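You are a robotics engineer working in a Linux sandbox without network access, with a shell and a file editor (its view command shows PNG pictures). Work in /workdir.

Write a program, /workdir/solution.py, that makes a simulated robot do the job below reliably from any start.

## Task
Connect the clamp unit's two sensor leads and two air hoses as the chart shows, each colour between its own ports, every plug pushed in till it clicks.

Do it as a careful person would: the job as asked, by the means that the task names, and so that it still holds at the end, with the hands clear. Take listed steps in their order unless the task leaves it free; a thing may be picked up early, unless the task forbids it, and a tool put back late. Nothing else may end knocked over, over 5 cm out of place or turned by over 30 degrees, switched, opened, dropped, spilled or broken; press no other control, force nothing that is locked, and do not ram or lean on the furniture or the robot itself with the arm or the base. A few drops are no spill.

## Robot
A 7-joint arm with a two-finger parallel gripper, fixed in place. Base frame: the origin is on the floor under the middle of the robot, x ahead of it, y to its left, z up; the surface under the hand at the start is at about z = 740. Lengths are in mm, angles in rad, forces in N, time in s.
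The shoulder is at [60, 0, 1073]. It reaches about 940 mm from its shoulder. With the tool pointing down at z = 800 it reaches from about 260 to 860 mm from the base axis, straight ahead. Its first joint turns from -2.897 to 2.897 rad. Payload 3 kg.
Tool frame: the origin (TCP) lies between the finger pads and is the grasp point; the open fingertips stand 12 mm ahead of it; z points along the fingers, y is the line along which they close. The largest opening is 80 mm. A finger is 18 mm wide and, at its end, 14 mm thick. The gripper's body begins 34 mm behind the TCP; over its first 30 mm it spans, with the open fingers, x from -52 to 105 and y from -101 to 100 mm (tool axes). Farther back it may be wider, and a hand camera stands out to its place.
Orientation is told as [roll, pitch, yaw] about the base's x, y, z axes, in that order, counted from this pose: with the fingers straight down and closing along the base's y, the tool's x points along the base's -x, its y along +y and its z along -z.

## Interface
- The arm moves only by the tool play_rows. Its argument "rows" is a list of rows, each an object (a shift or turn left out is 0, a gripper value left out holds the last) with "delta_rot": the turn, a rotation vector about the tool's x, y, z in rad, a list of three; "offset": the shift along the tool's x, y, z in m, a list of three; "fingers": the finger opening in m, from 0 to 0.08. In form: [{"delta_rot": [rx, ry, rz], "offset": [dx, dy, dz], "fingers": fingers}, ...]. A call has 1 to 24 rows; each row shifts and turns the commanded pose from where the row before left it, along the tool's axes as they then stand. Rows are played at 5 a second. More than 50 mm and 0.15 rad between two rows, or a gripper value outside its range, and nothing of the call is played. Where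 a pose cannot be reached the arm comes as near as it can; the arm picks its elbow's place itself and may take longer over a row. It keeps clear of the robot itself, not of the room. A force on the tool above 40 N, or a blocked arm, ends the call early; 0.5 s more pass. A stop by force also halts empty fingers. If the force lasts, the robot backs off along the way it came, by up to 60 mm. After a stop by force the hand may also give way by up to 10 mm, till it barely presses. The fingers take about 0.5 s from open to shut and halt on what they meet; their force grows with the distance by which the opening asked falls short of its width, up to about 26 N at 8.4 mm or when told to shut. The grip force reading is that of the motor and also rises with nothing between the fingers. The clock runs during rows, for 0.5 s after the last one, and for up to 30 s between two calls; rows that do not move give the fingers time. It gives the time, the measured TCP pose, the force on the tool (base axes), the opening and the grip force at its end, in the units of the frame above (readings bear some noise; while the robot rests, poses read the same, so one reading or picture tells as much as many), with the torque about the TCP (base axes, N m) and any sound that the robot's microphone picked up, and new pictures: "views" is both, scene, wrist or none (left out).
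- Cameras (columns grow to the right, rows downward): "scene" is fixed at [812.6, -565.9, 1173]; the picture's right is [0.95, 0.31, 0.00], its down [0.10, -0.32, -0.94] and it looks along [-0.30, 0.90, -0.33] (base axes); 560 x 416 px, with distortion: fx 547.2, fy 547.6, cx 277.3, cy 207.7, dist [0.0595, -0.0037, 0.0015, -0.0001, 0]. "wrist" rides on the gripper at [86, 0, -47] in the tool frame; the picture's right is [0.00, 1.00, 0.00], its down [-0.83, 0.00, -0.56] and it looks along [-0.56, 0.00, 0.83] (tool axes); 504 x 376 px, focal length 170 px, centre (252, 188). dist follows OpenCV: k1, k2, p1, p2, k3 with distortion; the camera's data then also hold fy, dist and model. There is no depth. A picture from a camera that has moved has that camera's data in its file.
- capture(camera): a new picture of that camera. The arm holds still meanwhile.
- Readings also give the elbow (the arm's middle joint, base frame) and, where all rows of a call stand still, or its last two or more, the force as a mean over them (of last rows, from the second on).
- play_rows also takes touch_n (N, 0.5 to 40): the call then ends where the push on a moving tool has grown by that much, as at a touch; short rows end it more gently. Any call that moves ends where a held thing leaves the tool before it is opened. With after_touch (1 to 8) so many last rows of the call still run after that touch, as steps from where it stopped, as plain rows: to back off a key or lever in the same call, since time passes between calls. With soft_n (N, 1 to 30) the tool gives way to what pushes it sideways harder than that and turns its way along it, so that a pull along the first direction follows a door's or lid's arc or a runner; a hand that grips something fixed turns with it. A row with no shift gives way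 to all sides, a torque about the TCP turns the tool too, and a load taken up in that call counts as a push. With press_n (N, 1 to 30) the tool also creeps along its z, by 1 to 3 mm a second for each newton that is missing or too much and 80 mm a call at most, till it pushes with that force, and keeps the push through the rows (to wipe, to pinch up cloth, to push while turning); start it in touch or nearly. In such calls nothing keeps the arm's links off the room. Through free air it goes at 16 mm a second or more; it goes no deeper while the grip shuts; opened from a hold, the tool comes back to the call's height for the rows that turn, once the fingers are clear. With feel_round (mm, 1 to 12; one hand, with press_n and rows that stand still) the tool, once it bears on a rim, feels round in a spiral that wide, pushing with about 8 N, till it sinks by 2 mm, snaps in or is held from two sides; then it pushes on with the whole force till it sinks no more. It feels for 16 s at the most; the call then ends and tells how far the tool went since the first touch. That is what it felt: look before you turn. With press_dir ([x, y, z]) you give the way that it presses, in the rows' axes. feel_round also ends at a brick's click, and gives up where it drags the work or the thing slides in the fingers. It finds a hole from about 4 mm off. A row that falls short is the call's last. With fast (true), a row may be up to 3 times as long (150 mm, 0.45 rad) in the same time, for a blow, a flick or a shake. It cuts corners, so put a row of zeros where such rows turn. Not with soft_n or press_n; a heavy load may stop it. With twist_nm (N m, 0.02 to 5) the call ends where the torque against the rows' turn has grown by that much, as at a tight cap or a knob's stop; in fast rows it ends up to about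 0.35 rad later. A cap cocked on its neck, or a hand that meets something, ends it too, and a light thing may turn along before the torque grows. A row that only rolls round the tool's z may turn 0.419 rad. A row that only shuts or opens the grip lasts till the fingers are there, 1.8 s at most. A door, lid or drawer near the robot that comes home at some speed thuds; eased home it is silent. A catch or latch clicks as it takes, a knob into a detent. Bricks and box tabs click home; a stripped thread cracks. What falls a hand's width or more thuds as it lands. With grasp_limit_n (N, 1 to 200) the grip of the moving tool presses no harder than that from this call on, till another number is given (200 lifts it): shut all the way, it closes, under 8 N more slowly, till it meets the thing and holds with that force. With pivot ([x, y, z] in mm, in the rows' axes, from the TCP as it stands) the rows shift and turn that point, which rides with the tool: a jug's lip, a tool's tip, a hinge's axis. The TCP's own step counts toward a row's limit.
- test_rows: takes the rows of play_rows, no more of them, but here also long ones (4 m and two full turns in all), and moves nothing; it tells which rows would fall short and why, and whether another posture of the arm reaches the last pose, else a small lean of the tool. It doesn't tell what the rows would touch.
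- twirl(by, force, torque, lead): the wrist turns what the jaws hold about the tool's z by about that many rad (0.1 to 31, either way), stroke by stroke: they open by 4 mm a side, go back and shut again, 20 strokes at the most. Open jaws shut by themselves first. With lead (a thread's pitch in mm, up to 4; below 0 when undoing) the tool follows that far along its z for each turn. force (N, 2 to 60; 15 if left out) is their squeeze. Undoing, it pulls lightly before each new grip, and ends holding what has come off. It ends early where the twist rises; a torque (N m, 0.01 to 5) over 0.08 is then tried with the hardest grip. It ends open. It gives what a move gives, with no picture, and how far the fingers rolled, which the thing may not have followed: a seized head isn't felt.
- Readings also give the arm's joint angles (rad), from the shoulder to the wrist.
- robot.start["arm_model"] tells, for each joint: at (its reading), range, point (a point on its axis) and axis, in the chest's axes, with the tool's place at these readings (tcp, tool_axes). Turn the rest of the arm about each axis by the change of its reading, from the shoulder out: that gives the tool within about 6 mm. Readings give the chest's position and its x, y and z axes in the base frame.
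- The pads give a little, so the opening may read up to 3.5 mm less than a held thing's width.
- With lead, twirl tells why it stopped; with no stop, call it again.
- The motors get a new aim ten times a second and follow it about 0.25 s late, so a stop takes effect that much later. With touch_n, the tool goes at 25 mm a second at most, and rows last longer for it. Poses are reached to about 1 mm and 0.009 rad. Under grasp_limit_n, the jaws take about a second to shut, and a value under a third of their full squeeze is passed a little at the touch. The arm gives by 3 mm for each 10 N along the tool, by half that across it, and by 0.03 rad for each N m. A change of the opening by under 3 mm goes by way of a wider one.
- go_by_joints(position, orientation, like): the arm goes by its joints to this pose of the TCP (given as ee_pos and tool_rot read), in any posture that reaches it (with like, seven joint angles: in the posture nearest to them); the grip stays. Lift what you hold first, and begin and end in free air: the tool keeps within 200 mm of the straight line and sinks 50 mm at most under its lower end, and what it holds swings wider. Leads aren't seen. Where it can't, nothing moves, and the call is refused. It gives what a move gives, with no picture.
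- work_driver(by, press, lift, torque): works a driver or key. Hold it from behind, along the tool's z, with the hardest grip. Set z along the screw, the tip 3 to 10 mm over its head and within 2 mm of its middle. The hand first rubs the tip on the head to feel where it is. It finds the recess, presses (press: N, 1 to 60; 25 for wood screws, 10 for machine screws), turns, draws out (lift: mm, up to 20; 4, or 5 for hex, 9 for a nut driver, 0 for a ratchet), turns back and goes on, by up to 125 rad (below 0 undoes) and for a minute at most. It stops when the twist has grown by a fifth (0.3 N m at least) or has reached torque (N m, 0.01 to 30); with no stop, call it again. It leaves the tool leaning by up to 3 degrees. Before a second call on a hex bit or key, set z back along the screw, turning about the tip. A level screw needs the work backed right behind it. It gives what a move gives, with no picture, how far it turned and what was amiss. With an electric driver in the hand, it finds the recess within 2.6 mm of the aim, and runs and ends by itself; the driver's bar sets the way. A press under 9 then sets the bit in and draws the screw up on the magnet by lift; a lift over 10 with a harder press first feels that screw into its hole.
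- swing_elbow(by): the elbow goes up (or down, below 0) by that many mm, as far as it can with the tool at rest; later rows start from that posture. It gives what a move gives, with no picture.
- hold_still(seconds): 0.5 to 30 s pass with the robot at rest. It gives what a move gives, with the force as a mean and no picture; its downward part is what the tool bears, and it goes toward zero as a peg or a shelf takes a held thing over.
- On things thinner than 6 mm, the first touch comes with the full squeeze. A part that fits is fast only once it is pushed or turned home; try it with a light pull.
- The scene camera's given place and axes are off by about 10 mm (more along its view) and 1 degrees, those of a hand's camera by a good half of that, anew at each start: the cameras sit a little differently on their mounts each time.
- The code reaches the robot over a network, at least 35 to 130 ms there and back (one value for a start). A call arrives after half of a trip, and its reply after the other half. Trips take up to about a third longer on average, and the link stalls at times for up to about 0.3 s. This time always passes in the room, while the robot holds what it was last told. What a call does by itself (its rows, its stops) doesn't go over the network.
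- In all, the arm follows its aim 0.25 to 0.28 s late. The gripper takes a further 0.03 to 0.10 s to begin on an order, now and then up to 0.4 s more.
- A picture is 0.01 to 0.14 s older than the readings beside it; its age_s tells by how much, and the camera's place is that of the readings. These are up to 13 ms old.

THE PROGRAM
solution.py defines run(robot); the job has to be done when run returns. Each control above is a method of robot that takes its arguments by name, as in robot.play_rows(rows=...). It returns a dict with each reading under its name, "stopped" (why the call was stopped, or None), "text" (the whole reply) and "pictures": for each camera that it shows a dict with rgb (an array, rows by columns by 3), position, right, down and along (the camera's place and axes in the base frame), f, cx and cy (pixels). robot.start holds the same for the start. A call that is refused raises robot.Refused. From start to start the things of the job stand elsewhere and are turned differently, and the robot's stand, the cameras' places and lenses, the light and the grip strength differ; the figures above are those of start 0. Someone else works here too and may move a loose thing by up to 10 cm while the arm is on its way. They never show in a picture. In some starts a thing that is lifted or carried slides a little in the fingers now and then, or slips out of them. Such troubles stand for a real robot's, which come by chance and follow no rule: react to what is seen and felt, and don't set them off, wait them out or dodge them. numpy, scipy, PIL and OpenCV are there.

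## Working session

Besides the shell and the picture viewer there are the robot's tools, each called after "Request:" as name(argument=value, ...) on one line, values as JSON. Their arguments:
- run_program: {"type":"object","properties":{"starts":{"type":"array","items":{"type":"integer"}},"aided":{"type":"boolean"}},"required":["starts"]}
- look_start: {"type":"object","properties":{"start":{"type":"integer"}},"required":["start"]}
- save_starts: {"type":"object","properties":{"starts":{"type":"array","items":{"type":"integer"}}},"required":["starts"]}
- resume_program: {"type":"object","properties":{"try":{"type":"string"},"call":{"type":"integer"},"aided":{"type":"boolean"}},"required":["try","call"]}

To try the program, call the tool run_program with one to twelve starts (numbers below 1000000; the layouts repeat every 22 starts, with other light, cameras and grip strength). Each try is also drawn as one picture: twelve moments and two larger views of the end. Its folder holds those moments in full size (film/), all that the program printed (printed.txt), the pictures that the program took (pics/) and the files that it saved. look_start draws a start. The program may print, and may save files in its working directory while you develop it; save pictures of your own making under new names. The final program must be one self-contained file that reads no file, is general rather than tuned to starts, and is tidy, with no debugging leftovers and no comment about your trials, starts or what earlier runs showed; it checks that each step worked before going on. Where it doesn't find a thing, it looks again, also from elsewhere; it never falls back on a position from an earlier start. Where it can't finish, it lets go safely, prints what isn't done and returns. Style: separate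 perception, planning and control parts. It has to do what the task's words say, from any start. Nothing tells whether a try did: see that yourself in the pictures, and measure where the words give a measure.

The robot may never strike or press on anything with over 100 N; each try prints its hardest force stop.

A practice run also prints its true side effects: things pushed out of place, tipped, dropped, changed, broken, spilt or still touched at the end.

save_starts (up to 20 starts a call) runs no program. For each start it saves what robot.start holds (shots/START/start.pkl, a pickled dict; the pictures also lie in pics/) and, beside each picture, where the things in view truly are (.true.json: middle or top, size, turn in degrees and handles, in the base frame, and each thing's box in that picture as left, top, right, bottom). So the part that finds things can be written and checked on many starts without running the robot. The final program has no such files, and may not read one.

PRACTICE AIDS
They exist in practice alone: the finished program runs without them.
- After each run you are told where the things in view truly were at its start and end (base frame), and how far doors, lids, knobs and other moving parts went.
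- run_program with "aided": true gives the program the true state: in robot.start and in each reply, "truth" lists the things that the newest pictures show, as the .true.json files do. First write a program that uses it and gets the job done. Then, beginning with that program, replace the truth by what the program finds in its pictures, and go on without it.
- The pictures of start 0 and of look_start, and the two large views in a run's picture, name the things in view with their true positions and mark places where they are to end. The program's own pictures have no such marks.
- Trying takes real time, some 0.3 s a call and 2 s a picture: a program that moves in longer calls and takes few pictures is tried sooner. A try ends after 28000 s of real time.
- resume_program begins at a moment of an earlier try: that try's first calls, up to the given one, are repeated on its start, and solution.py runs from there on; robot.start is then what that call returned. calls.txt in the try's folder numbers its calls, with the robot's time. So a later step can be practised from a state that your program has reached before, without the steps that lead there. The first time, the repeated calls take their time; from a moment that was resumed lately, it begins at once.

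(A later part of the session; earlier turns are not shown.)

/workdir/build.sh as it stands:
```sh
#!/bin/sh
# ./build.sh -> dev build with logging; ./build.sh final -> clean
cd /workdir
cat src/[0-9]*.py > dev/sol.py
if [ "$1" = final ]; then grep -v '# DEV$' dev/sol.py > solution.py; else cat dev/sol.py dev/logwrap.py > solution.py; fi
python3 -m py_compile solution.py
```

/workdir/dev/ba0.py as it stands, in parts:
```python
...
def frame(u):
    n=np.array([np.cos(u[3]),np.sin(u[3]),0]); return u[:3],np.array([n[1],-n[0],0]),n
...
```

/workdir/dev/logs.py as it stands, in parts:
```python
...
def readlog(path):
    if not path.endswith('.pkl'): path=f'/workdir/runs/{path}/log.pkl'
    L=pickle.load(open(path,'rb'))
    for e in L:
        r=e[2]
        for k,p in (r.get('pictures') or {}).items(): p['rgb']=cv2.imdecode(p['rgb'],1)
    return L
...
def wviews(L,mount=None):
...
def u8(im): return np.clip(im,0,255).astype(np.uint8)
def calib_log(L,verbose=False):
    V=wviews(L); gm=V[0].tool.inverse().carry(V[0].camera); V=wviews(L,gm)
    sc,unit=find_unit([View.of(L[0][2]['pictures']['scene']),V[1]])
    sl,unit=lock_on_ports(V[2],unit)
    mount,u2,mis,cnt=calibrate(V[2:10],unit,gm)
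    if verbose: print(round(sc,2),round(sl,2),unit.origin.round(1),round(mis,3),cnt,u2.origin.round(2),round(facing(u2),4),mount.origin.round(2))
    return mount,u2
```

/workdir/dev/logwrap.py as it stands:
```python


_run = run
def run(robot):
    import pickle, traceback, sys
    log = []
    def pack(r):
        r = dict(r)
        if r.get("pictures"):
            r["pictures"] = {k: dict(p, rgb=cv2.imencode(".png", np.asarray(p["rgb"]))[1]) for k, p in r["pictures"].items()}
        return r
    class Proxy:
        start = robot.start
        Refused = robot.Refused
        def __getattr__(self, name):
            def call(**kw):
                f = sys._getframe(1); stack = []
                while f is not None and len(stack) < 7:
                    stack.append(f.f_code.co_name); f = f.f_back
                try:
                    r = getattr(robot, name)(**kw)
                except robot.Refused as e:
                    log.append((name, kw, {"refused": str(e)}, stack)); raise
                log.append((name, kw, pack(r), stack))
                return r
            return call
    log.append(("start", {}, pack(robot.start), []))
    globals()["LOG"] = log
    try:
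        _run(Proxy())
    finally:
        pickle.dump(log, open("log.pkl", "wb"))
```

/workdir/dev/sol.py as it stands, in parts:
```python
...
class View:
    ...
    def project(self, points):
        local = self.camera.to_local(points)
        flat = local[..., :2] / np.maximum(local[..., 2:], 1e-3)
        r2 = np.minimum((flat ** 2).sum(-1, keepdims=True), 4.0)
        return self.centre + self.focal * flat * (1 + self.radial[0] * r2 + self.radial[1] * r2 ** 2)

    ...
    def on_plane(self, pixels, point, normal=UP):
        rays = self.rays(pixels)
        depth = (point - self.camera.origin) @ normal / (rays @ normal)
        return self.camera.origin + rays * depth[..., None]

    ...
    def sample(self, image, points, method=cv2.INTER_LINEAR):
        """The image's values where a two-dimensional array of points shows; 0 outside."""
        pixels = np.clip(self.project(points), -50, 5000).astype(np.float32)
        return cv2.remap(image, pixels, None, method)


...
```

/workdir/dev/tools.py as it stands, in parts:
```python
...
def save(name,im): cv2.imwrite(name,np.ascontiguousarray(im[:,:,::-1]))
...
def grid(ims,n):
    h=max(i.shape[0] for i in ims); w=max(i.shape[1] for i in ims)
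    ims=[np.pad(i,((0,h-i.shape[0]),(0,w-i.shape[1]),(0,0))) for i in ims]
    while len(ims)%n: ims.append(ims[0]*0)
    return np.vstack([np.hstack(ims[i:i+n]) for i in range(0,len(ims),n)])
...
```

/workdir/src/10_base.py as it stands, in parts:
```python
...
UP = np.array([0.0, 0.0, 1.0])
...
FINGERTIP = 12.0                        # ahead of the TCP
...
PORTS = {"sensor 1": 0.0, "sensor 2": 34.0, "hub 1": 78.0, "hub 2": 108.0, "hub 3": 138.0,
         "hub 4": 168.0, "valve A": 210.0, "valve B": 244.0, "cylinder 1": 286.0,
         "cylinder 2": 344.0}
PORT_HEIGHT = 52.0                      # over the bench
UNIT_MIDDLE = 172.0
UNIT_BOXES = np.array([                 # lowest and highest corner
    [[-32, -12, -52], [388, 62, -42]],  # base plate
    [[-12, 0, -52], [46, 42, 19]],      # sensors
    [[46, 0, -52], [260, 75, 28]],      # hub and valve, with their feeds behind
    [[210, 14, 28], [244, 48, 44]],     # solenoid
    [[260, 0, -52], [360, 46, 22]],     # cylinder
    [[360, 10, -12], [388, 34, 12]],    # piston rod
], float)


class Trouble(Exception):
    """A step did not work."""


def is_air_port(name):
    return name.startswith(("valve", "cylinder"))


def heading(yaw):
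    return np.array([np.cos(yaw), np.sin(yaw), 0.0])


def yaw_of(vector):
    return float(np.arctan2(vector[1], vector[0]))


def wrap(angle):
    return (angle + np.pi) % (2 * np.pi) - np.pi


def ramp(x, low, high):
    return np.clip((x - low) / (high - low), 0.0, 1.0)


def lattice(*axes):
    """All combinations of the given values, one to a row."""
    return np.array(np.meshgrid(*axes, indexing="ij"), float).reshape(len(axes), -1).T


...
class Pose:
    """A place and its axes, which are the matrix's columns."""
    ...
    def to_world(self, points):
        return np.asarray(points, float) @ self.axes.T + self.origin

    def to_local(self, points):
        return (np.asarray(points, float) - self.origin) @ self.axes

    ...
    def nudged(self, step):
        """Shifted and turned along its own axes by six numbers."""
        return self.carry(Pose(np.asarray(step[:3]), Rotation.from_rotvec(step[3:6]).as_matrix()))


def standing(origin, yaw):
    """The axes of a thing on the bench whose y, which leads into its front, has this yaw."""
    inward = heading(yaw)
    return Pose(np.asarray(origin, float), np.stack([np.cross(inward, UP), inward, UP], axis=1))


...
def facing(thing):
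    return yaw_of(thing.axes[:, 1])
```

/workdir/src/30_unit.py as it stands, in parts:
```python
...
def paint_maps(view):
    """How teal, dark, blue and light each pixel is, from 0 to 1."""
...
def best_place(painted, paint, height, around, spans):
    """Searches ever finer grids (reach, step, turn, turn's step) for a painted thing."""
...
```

```bash
cd /workdir
python3 - <<'EOF'
s=open('src/10_base.py').read()
s=s.replace('''], float)


class Trouble''','''], float)

# The chart's axes are like the unit's, from the middle of its foot; its board leans back.
CHART_WIDTH, CHART_LENGTH, CHART_DEPTH, CHART_LEAN = 420.0, 300.0, 195.0, np.radians(28)

# A lead's hue in degrees, and the saturation at its outline, with the bench taken as white.
LEAD_COLOURS = {"green": (136, 0.29), "yellow": (52, 0.46), "red": (0, 0.38), "blue": (220, 0.40)}
CABLE_RADIUS, CABLE_LENGTH = 2.0, 380.0

# A plug's x points to its nose: boot, coloured sleeve, nut and nose follow each other.
BOOT_END, SLEEVE_END, NUT_START, NUT_FRONT = -23.0, -15.0, 4.0, 15.0
NOSE_LENGTH = {False: 10.0, True: 13.0}     # sensor plug and air plug
PLUG_RADIUS = 7.0
PLUG_SECTION = np.array([(7, 4), (4, 7), (-4, 7), (-7, 4), (-7, -4), (-4, -7), (4, -7), (7, -4)], float)


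class Trouble''')
s+='''def lying(origin, yaw, pitch=0.0):
    """The pose of a plug whose nose points along this yaw."""
    return Pose(np.asarray(origin, float), Rotation.from_euler("yz", [pitch, yaw]).as_matrix())


@dataclass
class Solid:
    """A convex body: the points p with normals @ p <= limits."""
    normals: np.ndarray
    limits: np.ndarray

    @classmethod
    def box(cls, frame, low, high):
        return cls(np.r_[np.eye(3), -np.eye(3)], np.r_[high, np.negative(low)].astype(float)).placed(frame)

    def placed(self, frame):
        normals = self.normals @ frame.axes.T
        return Solid(normals, self.limits + normals @ frame.origin)

    def distance(self, points):
        return (points @ self.normals.T - self.limits).max(-1)

    def blocks(self, eye, rays, margin=0.0):
        """Which rays from the eye run into the body."""
        slope = rays @ self.normals.T
        slope = np.where(np.abs(slope) < 1e-9, 1e-9, slope)
        meet = (self.limits + margin - self.normals @ eye) / slope
        enter = np.where(slope < 0, meet, 0.0).max(-1)
        return np.maximum(enter, 0.0) < np.where(slope > 0, meet, np.inf).min(-1)


def unit_solids(unit):
    return [Solid.box(unit, low, high) for low, high in UNIT_BOXES]


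def chart_solid(chart):
    half, sin, cos = CHART_WIDTH / 2, np.sin(CHART_LEAN), np.cos(CHART_LEAN)
    normals = np.array([[1, 0, 0], [-1, 0, 0], [0, -1, 0], [0, 1, 0], [0, 0, 1], [0, -cos, sin]], float)
    return Solid(normals, np.array([half, half, 2, CHART_DEPTH, CHART_LENGTH * cos, 2])).placed(chart)


def hand_boxes(opening):
    """The hand's parts as boxes in the tool's axes: fingers first, then what is above them."""
    gap = opening / 2
    fingers = [((-9, gap, -10), (9, gap + 14, FINGERTIP)), ((-11, gap, -34), (11, gap + 26, -10))]
    fingers += [((low[0], -high[1], low[2]), (high[0], -low[1], high[2])) for low, high in fingers]
    return fingers + [((-22, -102, -55), (22, 102, -34)),       # body
                      ((-32, -104, -105), (32, 104, -55)),
                      ((-54, -18, -95), (-22, 18, -40)),        # block on its front
                      ((66, -22, -85), (114, 22, -34)),         # camera
                      ((-65, -90, -260), (65, 90, -105))]       # wrist


'''
open('src/10_base.py','w').write(s)
EOF
cat > src/40_chart.py <<'EOF'
# ------------------------------------------------------------------------- the wiring chart

def on_board(points):
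    """From (across, up the board) to the chart's axes."""
    across, up = np.moveaxis(np.asarray(points, float), -1, 0)
    return np.stack([across, up * np.sin(CHART_LEAN), up * np.cos(CHART_LEAN)], -1)


CHART_PAINT = tuple(on_board(lattice(across, up)) for across, up in (
    ((-172, -156, -140, -124), (199, 212, 226)),
    ((-103, -77, -48, -19, 8), (173, 187, 226)),
    ((24, 51, 78), (173, 187, 226)),
    ((-183, -148, -113, 16, 87, 135), (178, 200, 220))))
CHART_DOTS = {name: 0.955 * x - 165.0 for name, x in PORTS.items()}
CHART_LINES = np.arange(146.0, 162.0, 3.0)      # under the drawn blocks, where the lines run


def colour_maps(rgb, white):
    """For each lead's colour, how much of it each pixel has, from 0 to 1."""
    hue, saturation, value = cv2.split(cv2.cvtColor((rgb / white).astype(np.float32), cv2.COLOR_RGB2HSV))
    saturation = saturation * ramp(value, 0.08, 0.22)
    return {colour: (ramp(np.abs((hue - own + 180) % 360 - 180), 30, 18)
                     * ramp(saturation, 0.5 * edge, 1.5 * edge)).astype(np.float32)
            for colour, (own, edge) in LEAD_COLOURS.items()}


def find_chart(views, unit):
    """The chart's pose, sought behind the unit, and how well it fits."""
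    bench = unit.origin[2] - PORT_HEIGHT
    painted = [(view, paint_maps(view)) for view in views]
    around = np.r_[unit.to_world([UNIT_MIDDLE, 170, 0])[:2], facing(unit)]
    score, place = best_place(painted, CHART_PAINT, bench, around,
                              [(260, 10, 0.6, 0.075), (14, 2, 0.08, 0.02), (3, 1, 0.02, 0.005)])
    return score, standing([place[0], place[1], bench], place[2])


def read_chart(view, chart):
    """Each colour's two ports, by the lines under the drawn ports; None if they make no sense."""
    paper = view.sample(view.rgb, chart.to_world(on_board(lattice(np.arange(-190, 190, 4), CHART_LINES)))[None])
    maps = colour_maps(view.rgb, np.maximum(np.percentile(paper[0], 70, axis=0), 1.0))
    wiring = {colour: [] for colour in LEAD_COLOURS}
    for name, dot in CHART_DOTS.items():
        strip = on_board(lattice(CHART_LINES, dot + np.arange(-8.0, 9.0))[:, ::-1])
        strip = chart.to_world(strip).reshape(len(CHART_LINES), -1, 3)
        shares = {colour: np.median(view.sample(image, strip).max(1)) for colour, image in maps.items()}
        colour = max(shares, key=shares.get)
        if shares[colour] > 0.3:
            wiring[colour].append(name)
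    if all(len(ports) == 2 and is_air_port(ports[0]) == is_air_port(ports[1]) for ports in wiring.values()):
        return wiring
    return None


EOF
cat > src/50_leads.py <<'EOF'
# ------------------------------------------------------------------------- leads and plugs

def prism(start, end, section, end_section=None):
    end_section = section if end_section is None else end_section
    return np.r_[np.c_[np.full(len(section), start), section], np.c_[np.full(len(end_section), end), end_section]]


CIRCLE = np.array([[np.cos(a), np.sin(a)] for a in np.linspace(0, 2 * np.pi, 10, endpoint=False)])
SLEEVE = prism(SLEEVE_END, NUT_START, PLUG_SECTION)
NUT = prism(NUT_START, NUT_FRONT, PLUG_SECTION)
BOOT = prism(BOOT_END, SLEEVE_END, 3.0 * CIRCLE, 4.2 * CIRCLE)
TAIL = prism(BOOT_END - 14, BOOT_END, CABLE_RADIUS * CIRCLE)
WHOLE_PLUG = np.r_[SLEEVE, NUT, BOOT]


def depth_inside(view, corners, pixels):
    """How many pixels inside the outline of a convex body each pixel lies."""
    flat = view.project(corners)
    hull = flat[cv2.convexHull(flat.astype(np.float32), returnPoints=False)[:, 0]]
    sides = np.roll(hull, -1, 0) - hull
    inward = sides[:, ::-1] * [-1, 1] / np.maximum(np.linalg.norm(sides, axis=1, keepdims=True), 1e-9)
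    return (pixels @ inward.T - (inward * hull).sum(1)).min(1)


def coloured_share(view, plug, pixels):
    """How much of each pixel a plug at this pose would fill with its colour."""
    def cover(part):
        return ramp(depth_inside(view, plug.to_world(part), pixels), -0.9, 0.9)

    share = np.maximum(np.maximum(cover(SLEEVE), cover(BOOT)), cover(TAIL))
    if plug.to_local(view.camera.origin)[0] > NUT_START:
        share = share * (1 - cover(NUT))
    return share


def pixels_around(view, corners, margin):
    """The pixels within so many mm of a convex body's outline."""
    margin = 1 + margin * view.focal[0] / max(view.camera.to_local(corners.mean(0))[2], 20.0)
    flat = view.project(corners)
    size = np.array(view.rgb.shape[1::-1])
    low, high = np.clip([flat.min(0) - margin, flat.max(0) + margin + 1], 0, size).astype(int)
    pixels = lattice(np.arange(low[0], high[0]), np.arange(low[1], high[1]))
    return pixels[depth_inside(view, corners, pixels) > -margin]


def values_at(image, pixels):
    return image[pixels[:, 1].astype(int), pixels[:, 0].astype(int)]


def overlap(seen, model):
    return float(np.minimum(seen, model).sum() / max(np.maximum(seen, model).sum(), 1.0))


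def fit_outline(patches, guess, spread):
    """Moves a plug so that its outline fits the coloured pixels of (view, pixels, shares) patches.

    The spread tells how far it may be off along and about its own axes. Returns the pose and
    the worst overlap in a patch.
    """
    spread = np.asarray(spread, float)
    free = spread > 0

    def pose(x):
        step = np.zeros(6)
        step[free] = x * spread[free]
        return guess.nudged(step)

    def misfits(x):
        plug = pose(x)
        return np.concatenate([2 * (coloured_share(view, plug, pixels) - seen) for view, pixels, seen in patches] + [x])

    plug = pose(least_squares(lambda x: misfits(x - 1), np.ones(free.sum()), diff_step=0.01, loss="soft_l1",
                              max_nfev=25, xtol=1e-3, ftol=1e-4).x - 1)
    return plug, min(overlap(seen, coloured_share(view, plug, pixels)) for view, pixels, seen in patches)


class BenchSight:
    """What a view of the hand's camera shows of the leads that lie on the bench."""

    def __init__(self, view, unit, obstacles):
        self.view, self.unit = view, unit
        self.bench = unit.origin[2] - PORT_HEIGHT
        self.obstacles = obstacles
        self.hand = [Solid.box(view.tool, *box) for box in hand_boxes(view.opening)[:5]]
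        height, width = view.rgb.shape[:2]
        probes = lattice(np.arange(4, width, 8), np.arange(4, height, 8))
        front = self.open_bench(probes) & (np.abs(unit.to_local(self.on_bench(probes))[:, 1] + 90) < 120)
        white = np.median(values_at(view.rgb, probes[front] if front.sum() > 30 else probes), axis=0)
        self.raw_maps = colour_maps(view.rgb, np.maximum(white, 1.0))
        self.maps = {}
        for colour, image in self.raw_maps.items():
            rows, columns = np.nonzero(image)
            self.maps[colour] = image.copy()
            self.maps[colour][rows, columns] *= self.open_bench(np.c_[columns, rows])

    def on_bench(self, pixels, height=0.0):
        return self.view.on_plane(pixels, UP * (self.bench + height))

    def open_bench(self, pixels):
        """Which pixels show the bench round the unit, with nothing in the way."""
        rays = self.view.rays(pixels)
        x, y, _ = self.unit.to_local(self.on_bench(pixels)).T
        clear = (rays[:, 2] < -0.1) & (np.abs(x - UNIT_MIDDLE) < 750) & (y > -480) & (y < 230)
        for solid in self.obstacles + self.hand:
            clear &= ~solid.blocks(self.view.camera.origin, rays, 1.5)
        return clear

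    def patch(self, colour, corners, margin):
        pixels = pixels_around(self.view, corners, margin)
        pixels = pixels[self.open_bench(pixels)]
        return self.view, pixels, values_at(self.maps[colour], pixels)

    def share(self, colour, points):
        return self.view.sample(self.maps[colour], np.reshape(points, (1, -1, 3)))[0].reshape(np.shape(points)[:-1])

    def plugs(self, colour):
        """The loose plugs of a colour, the surest first."""
        solid = cv2.resize(self.maps[colour], None, fx=2, fy=2) > 0.5
        radius = cv2.distanceTransform(solid.astype(np.uint8), cv2.DIST_L2, 5) / 2
        rows, columns = np.nonzero((radius > 1.4) & (radius >= cv2.dilate(radius, np.ones((5, 5)))))
        seeds = self.on_bench(np.c_[columns, rows] / 2 - 0.25, PLUG_RADIUS)
        sizes = radius[rows, columns] * self.view.camera.to_local(seeds)[:, 2] / self.view.focal[0]
        tried, found = [], []
        for i in np.argsort(-sizes):
            if sizes[i] < 4.3 or len(tried) >= 8:
                break
            if all(np.linalg.norm(seeds[i] - other) > 13 for other in tried):
                tried.append(seeds[i])
                quality, plug = self.plug_at(colour, seeds[i])
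                if quality > 0.6:
                    found.append((quality, plug))
        plugs = []
        for _, plug in sorted(found, key=lambda item: -item[0]):
            if all(np.linalg.norm(plug.origin - other.origin) > 13 for other in plugs):
                plugs.append(plug)
        return plugs[:2]

    def plug_at(self, colour, seed):
        """The best fitting plug whose sleeve has its middle near the seed, and its overlap."""
        view, pixels, seen = self.patch(colour, seed + 26 * np.c_[CIRCLE, np.zeros(len(CIRCLE))], 2)
        if len(pixels) < 30:
            return 0.0, None
        middle = (SLEEVE_END + NUT_START) / 2
        guesses = [lying(seed - middle * heading(yaw), yaw) for yaw in np.linspace(0, 2 * np.pi, 24, endpoint=False)]
        guesses.sort(key=lambda guess: -overlap(seen, coloured_share(view, guess, pixels)))
        other_way = next(guess for guess in guesses if guess.axes[:, 0] @ guesses[0].axes[:, 0] < 0.5)
        best = (0.0, None)
        for guess in (guesses[0], other_way):
            patch = self.patch(colour, guess.to_world(np.r_[WHOLE_PLUG, TAIL * [0.8, 1, 1]]), 4)
            if len(patch[1]) > 20:
                plug, quality = fit_outline([patch], guess, (5, 5, 0, 0, 0, 0.4))
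                if quality > best[0]:
                    best = (quality, plug)
        return best

    def cable(self, colour, plug, length=CABLE_LENGTH):
        """Follows a cable from its plug: points 5 mm apart, and how many of them others cover."""
        step, turns = 5.0, np.linspace(-0.5, 0.5, 15)
        point = plug.to_world([BOOT_END, 0, 0])
        yaw = yaw_of(-plug.axes[:, 0])
        points, covered, lost = [], 0, 0
        while len(points) * step < length and lost < 5:
            point[2] = self.bench + max(CABLE_RADIUS, PLUG_RADIUS - 0.6 * len(points))
            bends = yaw + turns[:, None] * [1.0, 1.4, 1.7]
            arcs = point + step * np.cumsum(np.stack([np.cos(bends), np.sin(bends), 0 * bends], -1), axis=1)
            best = np.argmax(self.share(colour, arcs) @ [0.45, 0.35, 0.2] - 0.25 * np.abs(turns))
            offsets = np.arange(-3.0, 3.1, 0.5)
            across = arcs[best, 0] + offsets[:, None] * heading(bends[best, 0] + np.pi / 2)
            shares = self.share(colour, across)
            if shares.max() > 0.25:
                ahead, lost = shares @ across / shares.sum(), 0
            else:
                ahead, lost = arcs[best, 0], lost + 1
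            mine = self.share(colour, ahead[None])[0]
            covered += any(self.share(other, ahead[None])[0] > max(mine, 0.3) for other in LEAD_COLOURS)
            yaw = yaw_of(ahead - point)
            point = ahead
            points.append(point.copy())
        return np.array(points[:len(points) - lost]).reshape(-1, 3), covered

    def clutter(self, plugs, spare=None):
        """Points of all that lies on the bench, apart from one of the given plugs."""
        rows, columns = np.nonzero(np.maximum.reduce(list(self.maps.values())) > 0.5)
        pixels = np.c_[columns, rows].astype(float)
        outlines = []
        for plug in plugs:
            pixels = pixels[depth_inside(self.view, plug.to_world(WHOLE_PLUG), pixels) < -2.0]
            if plug is not spare:
                outlines.append(plug.to_world(lattice(np.arange(BOOT_END, 29, 3), (-7, 0, 7), (0,))))
        return np.concatenate([self.on_bench(pixels, CABLE_RADIUS + 1)] + outlines)


def locate_plug(sights, colour, guess):
    """A lying plug's pose from two close sights, its height and tilt included, and the overlap."""
    quality = 0.0
    for spread in ((5, 5, 4, 0, 0.1, 0.3), (3, 3, 3, 0, 0.1, 0.2)):
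        patches = [sight.patch(colour, guess.to_world(WHOLE_PLUG), 4) for sight in sights]
        patches = [patch for patch in patches if len(patch[1]) > 20]
        if not patches:
            return guess, 0.0
        guess, quality = fit_outline(patches, guess, spread)
    return guess, quality


EOF
./build.sh; cd dev; cat > t_leads.py <<'EOF'
from logs import *
import time
def true_plugs(T,colour):
    out=[]
    for t in T or []:
        if t['name'].startswith(colour) and 'plug' in t['name']:
            y=np.radians(t['yaw']+90); out.append((np.array(t['centre'])-heading(y)*(2.5 if 'air' in t['name'] else 1),y,t))
    return out
if __name__=='__main__':
  ims=[]
  for s in (0,3,9,16):
    L=readlog(f'006_start{s}'); mount,unit=calib_log(L); V=wviews(L,mount)
    t0=time.time(); sc,chart=find_chart([V[10],V[1]],unit); print(s,round(sc,2),unit.to_local(chart.origin).round(),round(facing(chart)-facing(unit),3),read_chart(V[10],chart),round(time.time()-t0,1))
    T=L[0][2]['truth']+L[-1][2]['truth']
    for v in (V[11],V[13]):
        t0=time.time(); S=BenchSight(v,unit,unit_solids(unit)+[chart_solid(chart)]); im=up(u8(v.rgb),2)
        for c in LEAD_COLOURS:
            for p in S.plugs(c):
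                tp=min(true_plugs(T,c),key=lambda q:np.linalg.norm(q[0]-p.origin))
                pts,cov=S.cable(c,p)
                print('  ',c,((tp[0]-p.origin)@p.axes).round(1),round(np.degrees(wrap(tp[1]-yaw_of(p.axes[:,0]))),1),len(pts)*5,cov,end=';')
                for q in v.project(pts): cv2.circle(im,tuple((q*2+0.5).round().astype(int)),1,(255,0,255),-1)
                cv2.polylines(im,[cv2.convexHull((v.project(p.to_world(WHOLE_PLUG))*2+0.5).round().astype(np.int32))],True,(0,255,255))
        print(round(time.time()-t0,1)); ims.append(im[:520,200:850])
  save('v/a.png',grid(ims[2:],3))
EOF
python3 t_leads.py
```

```text
0 0.9 [228. 133. -52.] -0.107 {'green': ['sensor 2', 'hub 1'], 'yellow': ['sensor 1', 'hub 3'], 'red': ['valve B', 'cylinder 1'], 'blue': ['valve A', 'cylinder 2']} 1.8
   yellow [-1.3  0.5 -0. ] 0.6 380 0;   yellow [-2.1 -0.1 -0. ] -0.6 380 0;0.5
   red [ 0.8  1.3 -0. ] 0.3 195 0;0.3
3 0.85 [249. 198. -52.] -0.082 {'green': ['sensor 2', 'hub 1'], 'yellow': ['sensor 1', 'hub 3'], 'red': ['valve B', 'cylinder 1'], 'blue': ['valve A', 'cylinder 2']} 1.7
   green [-3.4  0.3  0.4] 8.7 5 0;   green [-3.1 -0.1  0.4] -1.7 45 0;   yellow [-2.9  0.9  0.4] 4.3 380 0;   yellow [-3.1  0.5  0.4] -1.6 380 0;0.8
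   red [0.5 0.2 0.4] 0.2 375 0;   red [-0.3  0.4  0.4] 2.2 375 0;   blue [0.7 0.2 0.4] 0.6 0 0;0.5
9 0.94 [ 82. 205. -52.] -0.216 {'green': ['sensor 2', 'hub 1'], 'yellow': ['sensor 1', 'hub 3'], 'red': ['valve B', 'cylinder 1'], 'blue': ['valve A', 'cylinder 2']} 1.2
   yellow [-2.5  0.9  0. ] -0.8 275 0;   yellow [-1.8  0.5  0. ] 0.5 380 0;0.4
   red [0.2 0.1 0. ] 1.7 375 0;   red [0.1 0.1 0. ] 0.4 375 0;   blue [-1.5  0.7  0. ] 1.3 0 0;   blue [-1.4  0.2  0. ] -0.5 35 0;0.6
16 0.97 [229. 162. -52.] 0.258 {'green': ['sensor 2', 'hub 1'], 'yellow': ['sensor 1', 'hub 3'], 'red': ['valve B', 'cylinder 1'], 'blue': ['valve A', 'cylinder 2']} 1.2
   yellow [-3.1 -0.5  0.1] 1.2 380 0;   yellow [-3.4 -0.   0.1] -1.6 380 0;0.4
   red [0.3 0.2 0.1] 0.4 380 3;   red [1.  0.8 0.1] -1.3 155 0;   blue [-0.   1.2  0.1] 0.8 380 1;   blue [-0.2  0.1  0.1] 0.2 380 1;0.6
```

View /workdir/v/a.png

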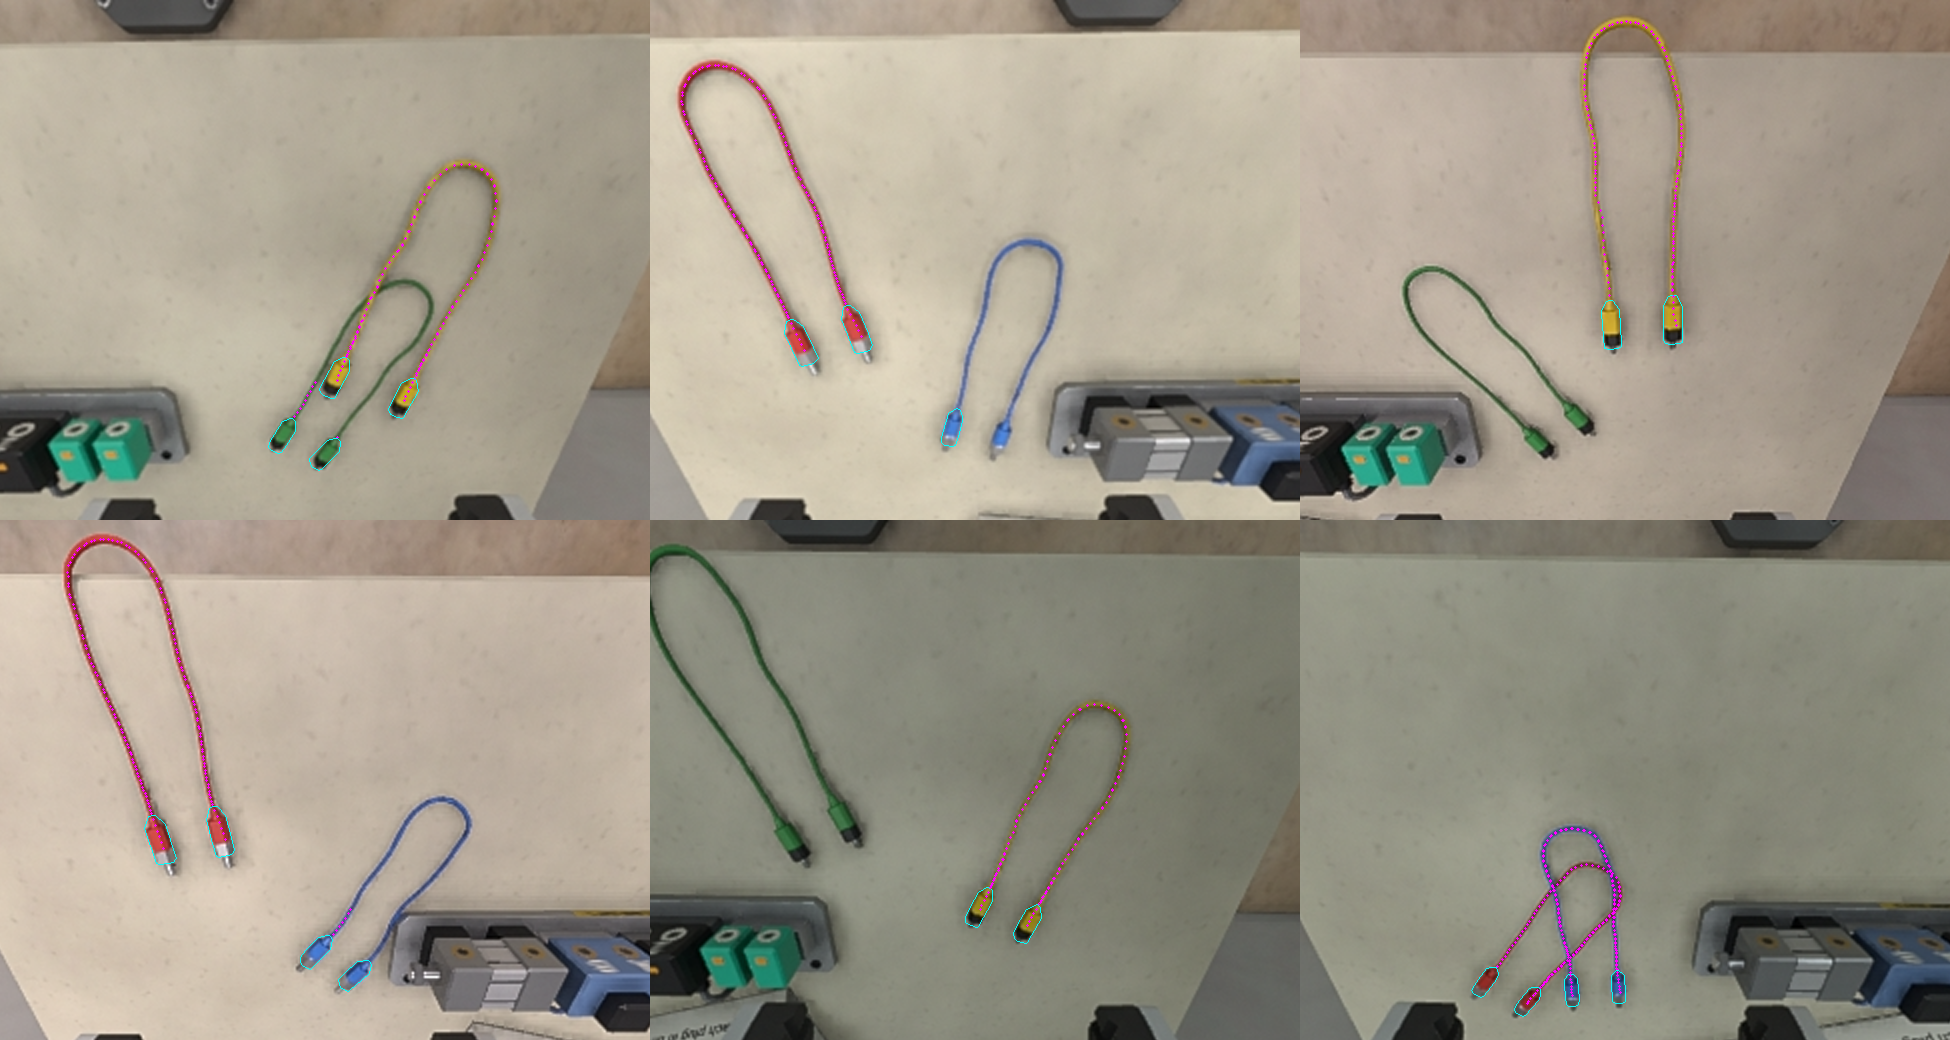

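```bash
cd /workdir && cat build.sh && wc -l src/*.py && cat src/10_base.py src/20_view.py
```

```text
#!/bin/sh
# ./build.sh -> dev build with logging; ./build.sh final -> clean
cd /workdir
cat src/[0-9]*.py > dev/sol.py
if [ "$1" = final ]; then grep -v '# DEV$' dev/sol.py > solution.py; else cat dev/sol.py dev/logwrap.py > solution.py; fi
python3 -m py_compile solution.py
  175 src/10_base.py
   67 src/20_view.py
  163 src/30_unit.py
   53 src/40_chart.py
  204 src/50_leads.py
   65 src/70_arm.py
   31 src/90_job.py
  758 total
"""Connect the clamp unit's sensor leads and air hoses as its wiring chart shows.

The file has four parts: what is known of the equipment, perception, planning and control.
Lengths are in mm, angles in rad and forces in N.
"""
from dataclasses import dataclass, field, replace

import cv2
import numpy as np
from scipy import ndimage
from scipy.optimize import least_squares, minimize
from scipy.spatial.transform import Rotation

# ======================================================================================
# Equipment
# ======================================================================================

UP = np.array([0.0, 0.0, 1.0])
BENCH_HEIGHT = 740.0                    # roughly; measured anew from the ports
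SHOULDER = np.array([60.0, 0.0, 1073.0])
TOOL_DOWN = np.diag([-1.0, 1.0, -1.0])
FINGERTIP = 12.0                        # ahead of the TCP

# The unit's axes: x along the row of ports, y into them, z up, from the first port.
PORTS = {"sensor 1": 0.0, "sensor 2": 34.0, "hub 1": 78.0, "hub 2": 108.0, "hub 3": 138.0,
         "hub 4": 168.0, "valve A": 210.0, "valve B": 244.0, "cylinder 1": 286.0,
         "cylinder 2": 344.0}
PORT_HEIGHT = 52.0                      # over the bench
UNIT_MIDDLE = 172.0
UNIT_BOXES = np.array([                 # lowest and highest corner
    [[-32, -12, -52], [388, 62, -42]],  # base plate
    [[-12, 0, -52], [46, 42, 19]],      # sensors
    [[46, 0, -52], [260, 75, 28]],      # hub and valve, with their feeds behind
    [[210, 14, 28], [244, 48, 44]],     # solenoid
    [[260, 0, -52], [360, 46, 22]],     # cylinder
    [[360, 10, -12], [388, 34, 12]],    # piston rod
], float)

# The chart's axes are like the unit's, from the middle of its foot; its board leans back.
CHART_WIDTH, CHART_LENGTH, CHART_DEPTH, CHART_LEAN = 420.0, 300.0, 195.0, np.radians(28)

# A lead's hue in degrees, and the saturation at its outline, with the bench taken as white.
LEAD_COLOURS = {"green": (136, 0.29), "yellow": (52, 0.46), "red": (0, 0.38), "blue": (220, 0.40)}
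CABLE_RADIUS, CABLE_LENGTH = 2.0, 380.0

# A plug's x points to its nose: boot, coloured sleeve, nut and nose follow each other.
BOOT_END, SLEEVE_END, NUT_START, NUT_FRONT = -23.0, -15.0, 4.0, 15.0
NOSE_LENGTH = {False: 10.0, True: 13.0}     # sensor plug and air plug
PLUG_RADIUS = 7.0
PLUG_SECTION = np.array([(7, 4), (4, 7), (-4, 7), (-7, 4), (-7, -4), (-4, -7), (4, -7), (7, -4)], float)


class Trouble(Exception):
    """A step did not work."""


def is_air_port(name):
    return name.startswith(("valve", "cylinder"))


def heading(yaw):
    return np.array([np.cos(yaw), np.sin(yaw), 0.0])


def yaw_of(vector):
    return float(np.arctan2(vector[1], vector[0]))


def wrap(angle):
    return (angle + np.pi) % (2 * np.pi) - np.pi


def ramp(x, low, high):
    return np.clip((x - low) / (high - low), 0.0, 1.0)


def lattice(*axes):
    """All combinations of the given values, one to a row."""
    return np.array(np.meshgrid(*axes, indexing="ij"), float).reshape(len(axes), -1).T


@dataclass
class Pose:
    """A place and its axes, which are the matrix's columns."""
    origin: np.ndarray
    axes: np.ndarray

    def to_world(self, points):
        return np.asarray(points, float) @ self.axes.T + self.origin

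    def to_local(self, points):
        return (np.asarray(points, float) - self.origin) @ self.axes

    def carry(self, inner):
        return Pose(self.to_world(inner.origin), self.axes @ inner.axes)

    def inverse(self):
        return Pose(-self.origin @ self.axes, self.axes.T)

    def moved(self, shift):
        return Pose(self.origin + shift, self.axes)

    def nudged(self, step):
        """Shifted and turned along its own axes by six numbers."""
        return self.carry(Pose(np.asarray(step[:3]), Rotation.from_rotvec(step[3:6]).as_matrix()))


def standing(origin, yaw):
    """The axes of a thing on the bench whose y, which leads into its front, has this yaw."""
    inward = heading(yaw)
    return Pose(np.asarray(origin, float), np.stack([np.cross(inward, UP), inward, UP], axis=1))


def tool_pose(position, yaw, pitch=0.0, roll=0.0):
    axes = Rotation.from_euler("xyz", [roll, pitch, yaw]).as_matrix() @ TOOL_DOWN
    return Pose(np.asarray(position, float), axes)


def facing(thing):
    return yaw_of(thing.axes[:, 1])


def lying(origin, yaw, pitch=0.0):
    """The pose of a plug whose nose points along this yaw."""
    return Pose(np.asarray(origin, float), Rotation.from_euler("yz", [pitch, yaw]).as_matrix())


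@dataclass
class Solid:
    """A convex body: the points p with normals @ p <= limits."""
    normals: np.ndarray
    limits: np.ndarray

    @classmethod
    def box(cls, frame, low, high):
        return cls(np.r_[np.eye(3), -np.eye(3)], np.r_[high, np.negative(low)].astype(float)).placed(frame)

    def placed(self, frame):
        normals = self.normals @ frame.axes.T
        return Solid(normals, self.limits + normals @ frame.origin)

    def distance(self, points):
        return (points @ self.normals.T - self.limits).max(-1)

    def blocks(self, eye, rays, margin=0.0):
        """Which rays from the eye run into the body."""
        slope = rays @ self.normals.T
        slope = np.where(np.abs(slope) < 1e-9, 1e-9, slope)
        meet = (self.limits + margin - self.normals @ eye) / slope
        enter = np.where(slope < 0, meet, 0.0).max(-1)
        return np.maximum(enter, 0.0) < np.where(slope > 0, meet, np.inf).min(-1)


def unit_solids(unit):
    return [Solid.box(unit, low, high) for low, high in UNIT_BOXES]


def chart_solid(chart):
    half, sin, cos = CHART_WIDTH / 2, np.sin(CHART_LEAN), np.cos(CHART_LEAN)
    normals = np.array([[1, 0, 0], [-1, 0, 0], [0, -1, 0], [0, 1, 0], [0, 0, 1], [0, -cos, sin]], float)
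    return Solid(normals, np.array([half, half, 2, CHART_DEPTH, CHART_LENGTH * cos, 2])).placed(chart)


def hand_boxes(opening):
    """The hand's parts as boxes in the tool's axes: fingers first, then what is above them."""
    gap = opening / 2
    fingers = [((-9, gap, -10), (9, gap + 14, FINGERTIP)), ((-11, gap, -34), (11, gap + 26, -10))]
    fingers += [((low[0], -high[1], low[2]), (high[0], -low[1], high[2])) for low, high in fingers]
    return fingers + [((-22, -102, -55), (22, 102, -34)),       # body
                      ((-32, -104, -105), (32, 104, -55)),
                      ((-54, -18, -95), (-22, 18, -40)),        # block on its front
                      ((66, -22, -85), (114, 22, -34)),         # camera
                      ((-65, -90, -260), (65, 90, -105))]       # wrist


# ======================================================================================
# Perception
# ======================================================================================

@dataclass
class View:
    """A picture and its camera, whose axes are right, down and along."""
    rgb: np.ndarray
    camera: Pose
    focal: np.ndarray
    centre: np.ndarray
    radial: tuple = (0.0, 0.0)
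    tool: Pose = None
    opening: float = 0.0

    @classmethod
    def of(cls, picture, tool=None, opening=0.0):
        axes = np.array([picture["right"], picture["down"], picture["along"]], float).T
        camera = Pose(np.array(picture["position"], float), Rotation.from_matrix(axes).as_matrix())
        dist = picture.get("dist")
        return cls(np.asarray(picture["rgb"], np.float32), camera,
                   np.array([picture["f"], picture.get("fy", picture["f"])], float),
                   np.array([picture["cx"], picture["cy"]], float),
                   (0.0, 0.0) if dist is None else (dist[0], dist[1]), tool, opening)

    def mounted(self, mount):
        """The same picture, with the camera at this place on the tool."""
        return replace(self, camera=self.tool.carry(mount))

    def project(self, points):
        local = self.camera.to_local(points)
        flat = local[..., :2] / np.maximum(local[..., 2:], 1e-3)
        r2 = np.minimum((flat ** 2).sum(-1, keepdims=True), 4.0)
        return self.centre + self.focal * flat * (1 + self.radial[0] * r2 + self.radial[1] * r2 ** 2)

    def rays(self, pixels):
        flat = (np.asarray(pixels, float) - self.centre) / self.focal
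        flat = flat / (1 + self.radial[0] * (flat ** 2).sum(-1, keepdims=True))
        return np.concatenate([flat, np.ones_like(flat[..., :1])], -1) @ self.camera.axes.T

    def on_plane(self, pixels, point, normal=UP):
        rays = self.rays(pixels)
        depth = (point - self.camera.origin) @ normal / (rays @ normal)
        return self.camera.origin + rays * depth[..., None]

    def shows(self, pixels, margin=1.0):
        height, width = self.rgb.shape[:2]
        return ((pixels >= margin) & (pixels <= np.array([width, height]) - 1 - margin)).all(-1)

    def sample(self, image, points, method=cv2.INTER_LINEAR):
        """The image's values where a two-dimensional array of points shows; 0 outside."""
        pixels = np.clip(self.project(points), -50, 5000).astype(np.float32)
        return cv2.remap(image, pixels, None, method)


def plane_grid(frame, across, upward, step):
    """Points in a frame's x-z plane, as the rows and columns of a picture."""
    x, z = np.meshgrid(np.arange(across[0], across[1] + step / 2, step),
                       np.arange(upward[0], upward[1] + step / 2, step))
    return frame.to_world(np.stack([x, np.zeros_like(x), z], -1))


def peak_offset(before, peak, after):
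    bend = before - 2 * peak + after
    return 0.5 * (before - after) / bend if bend < 0 else 0.0
```

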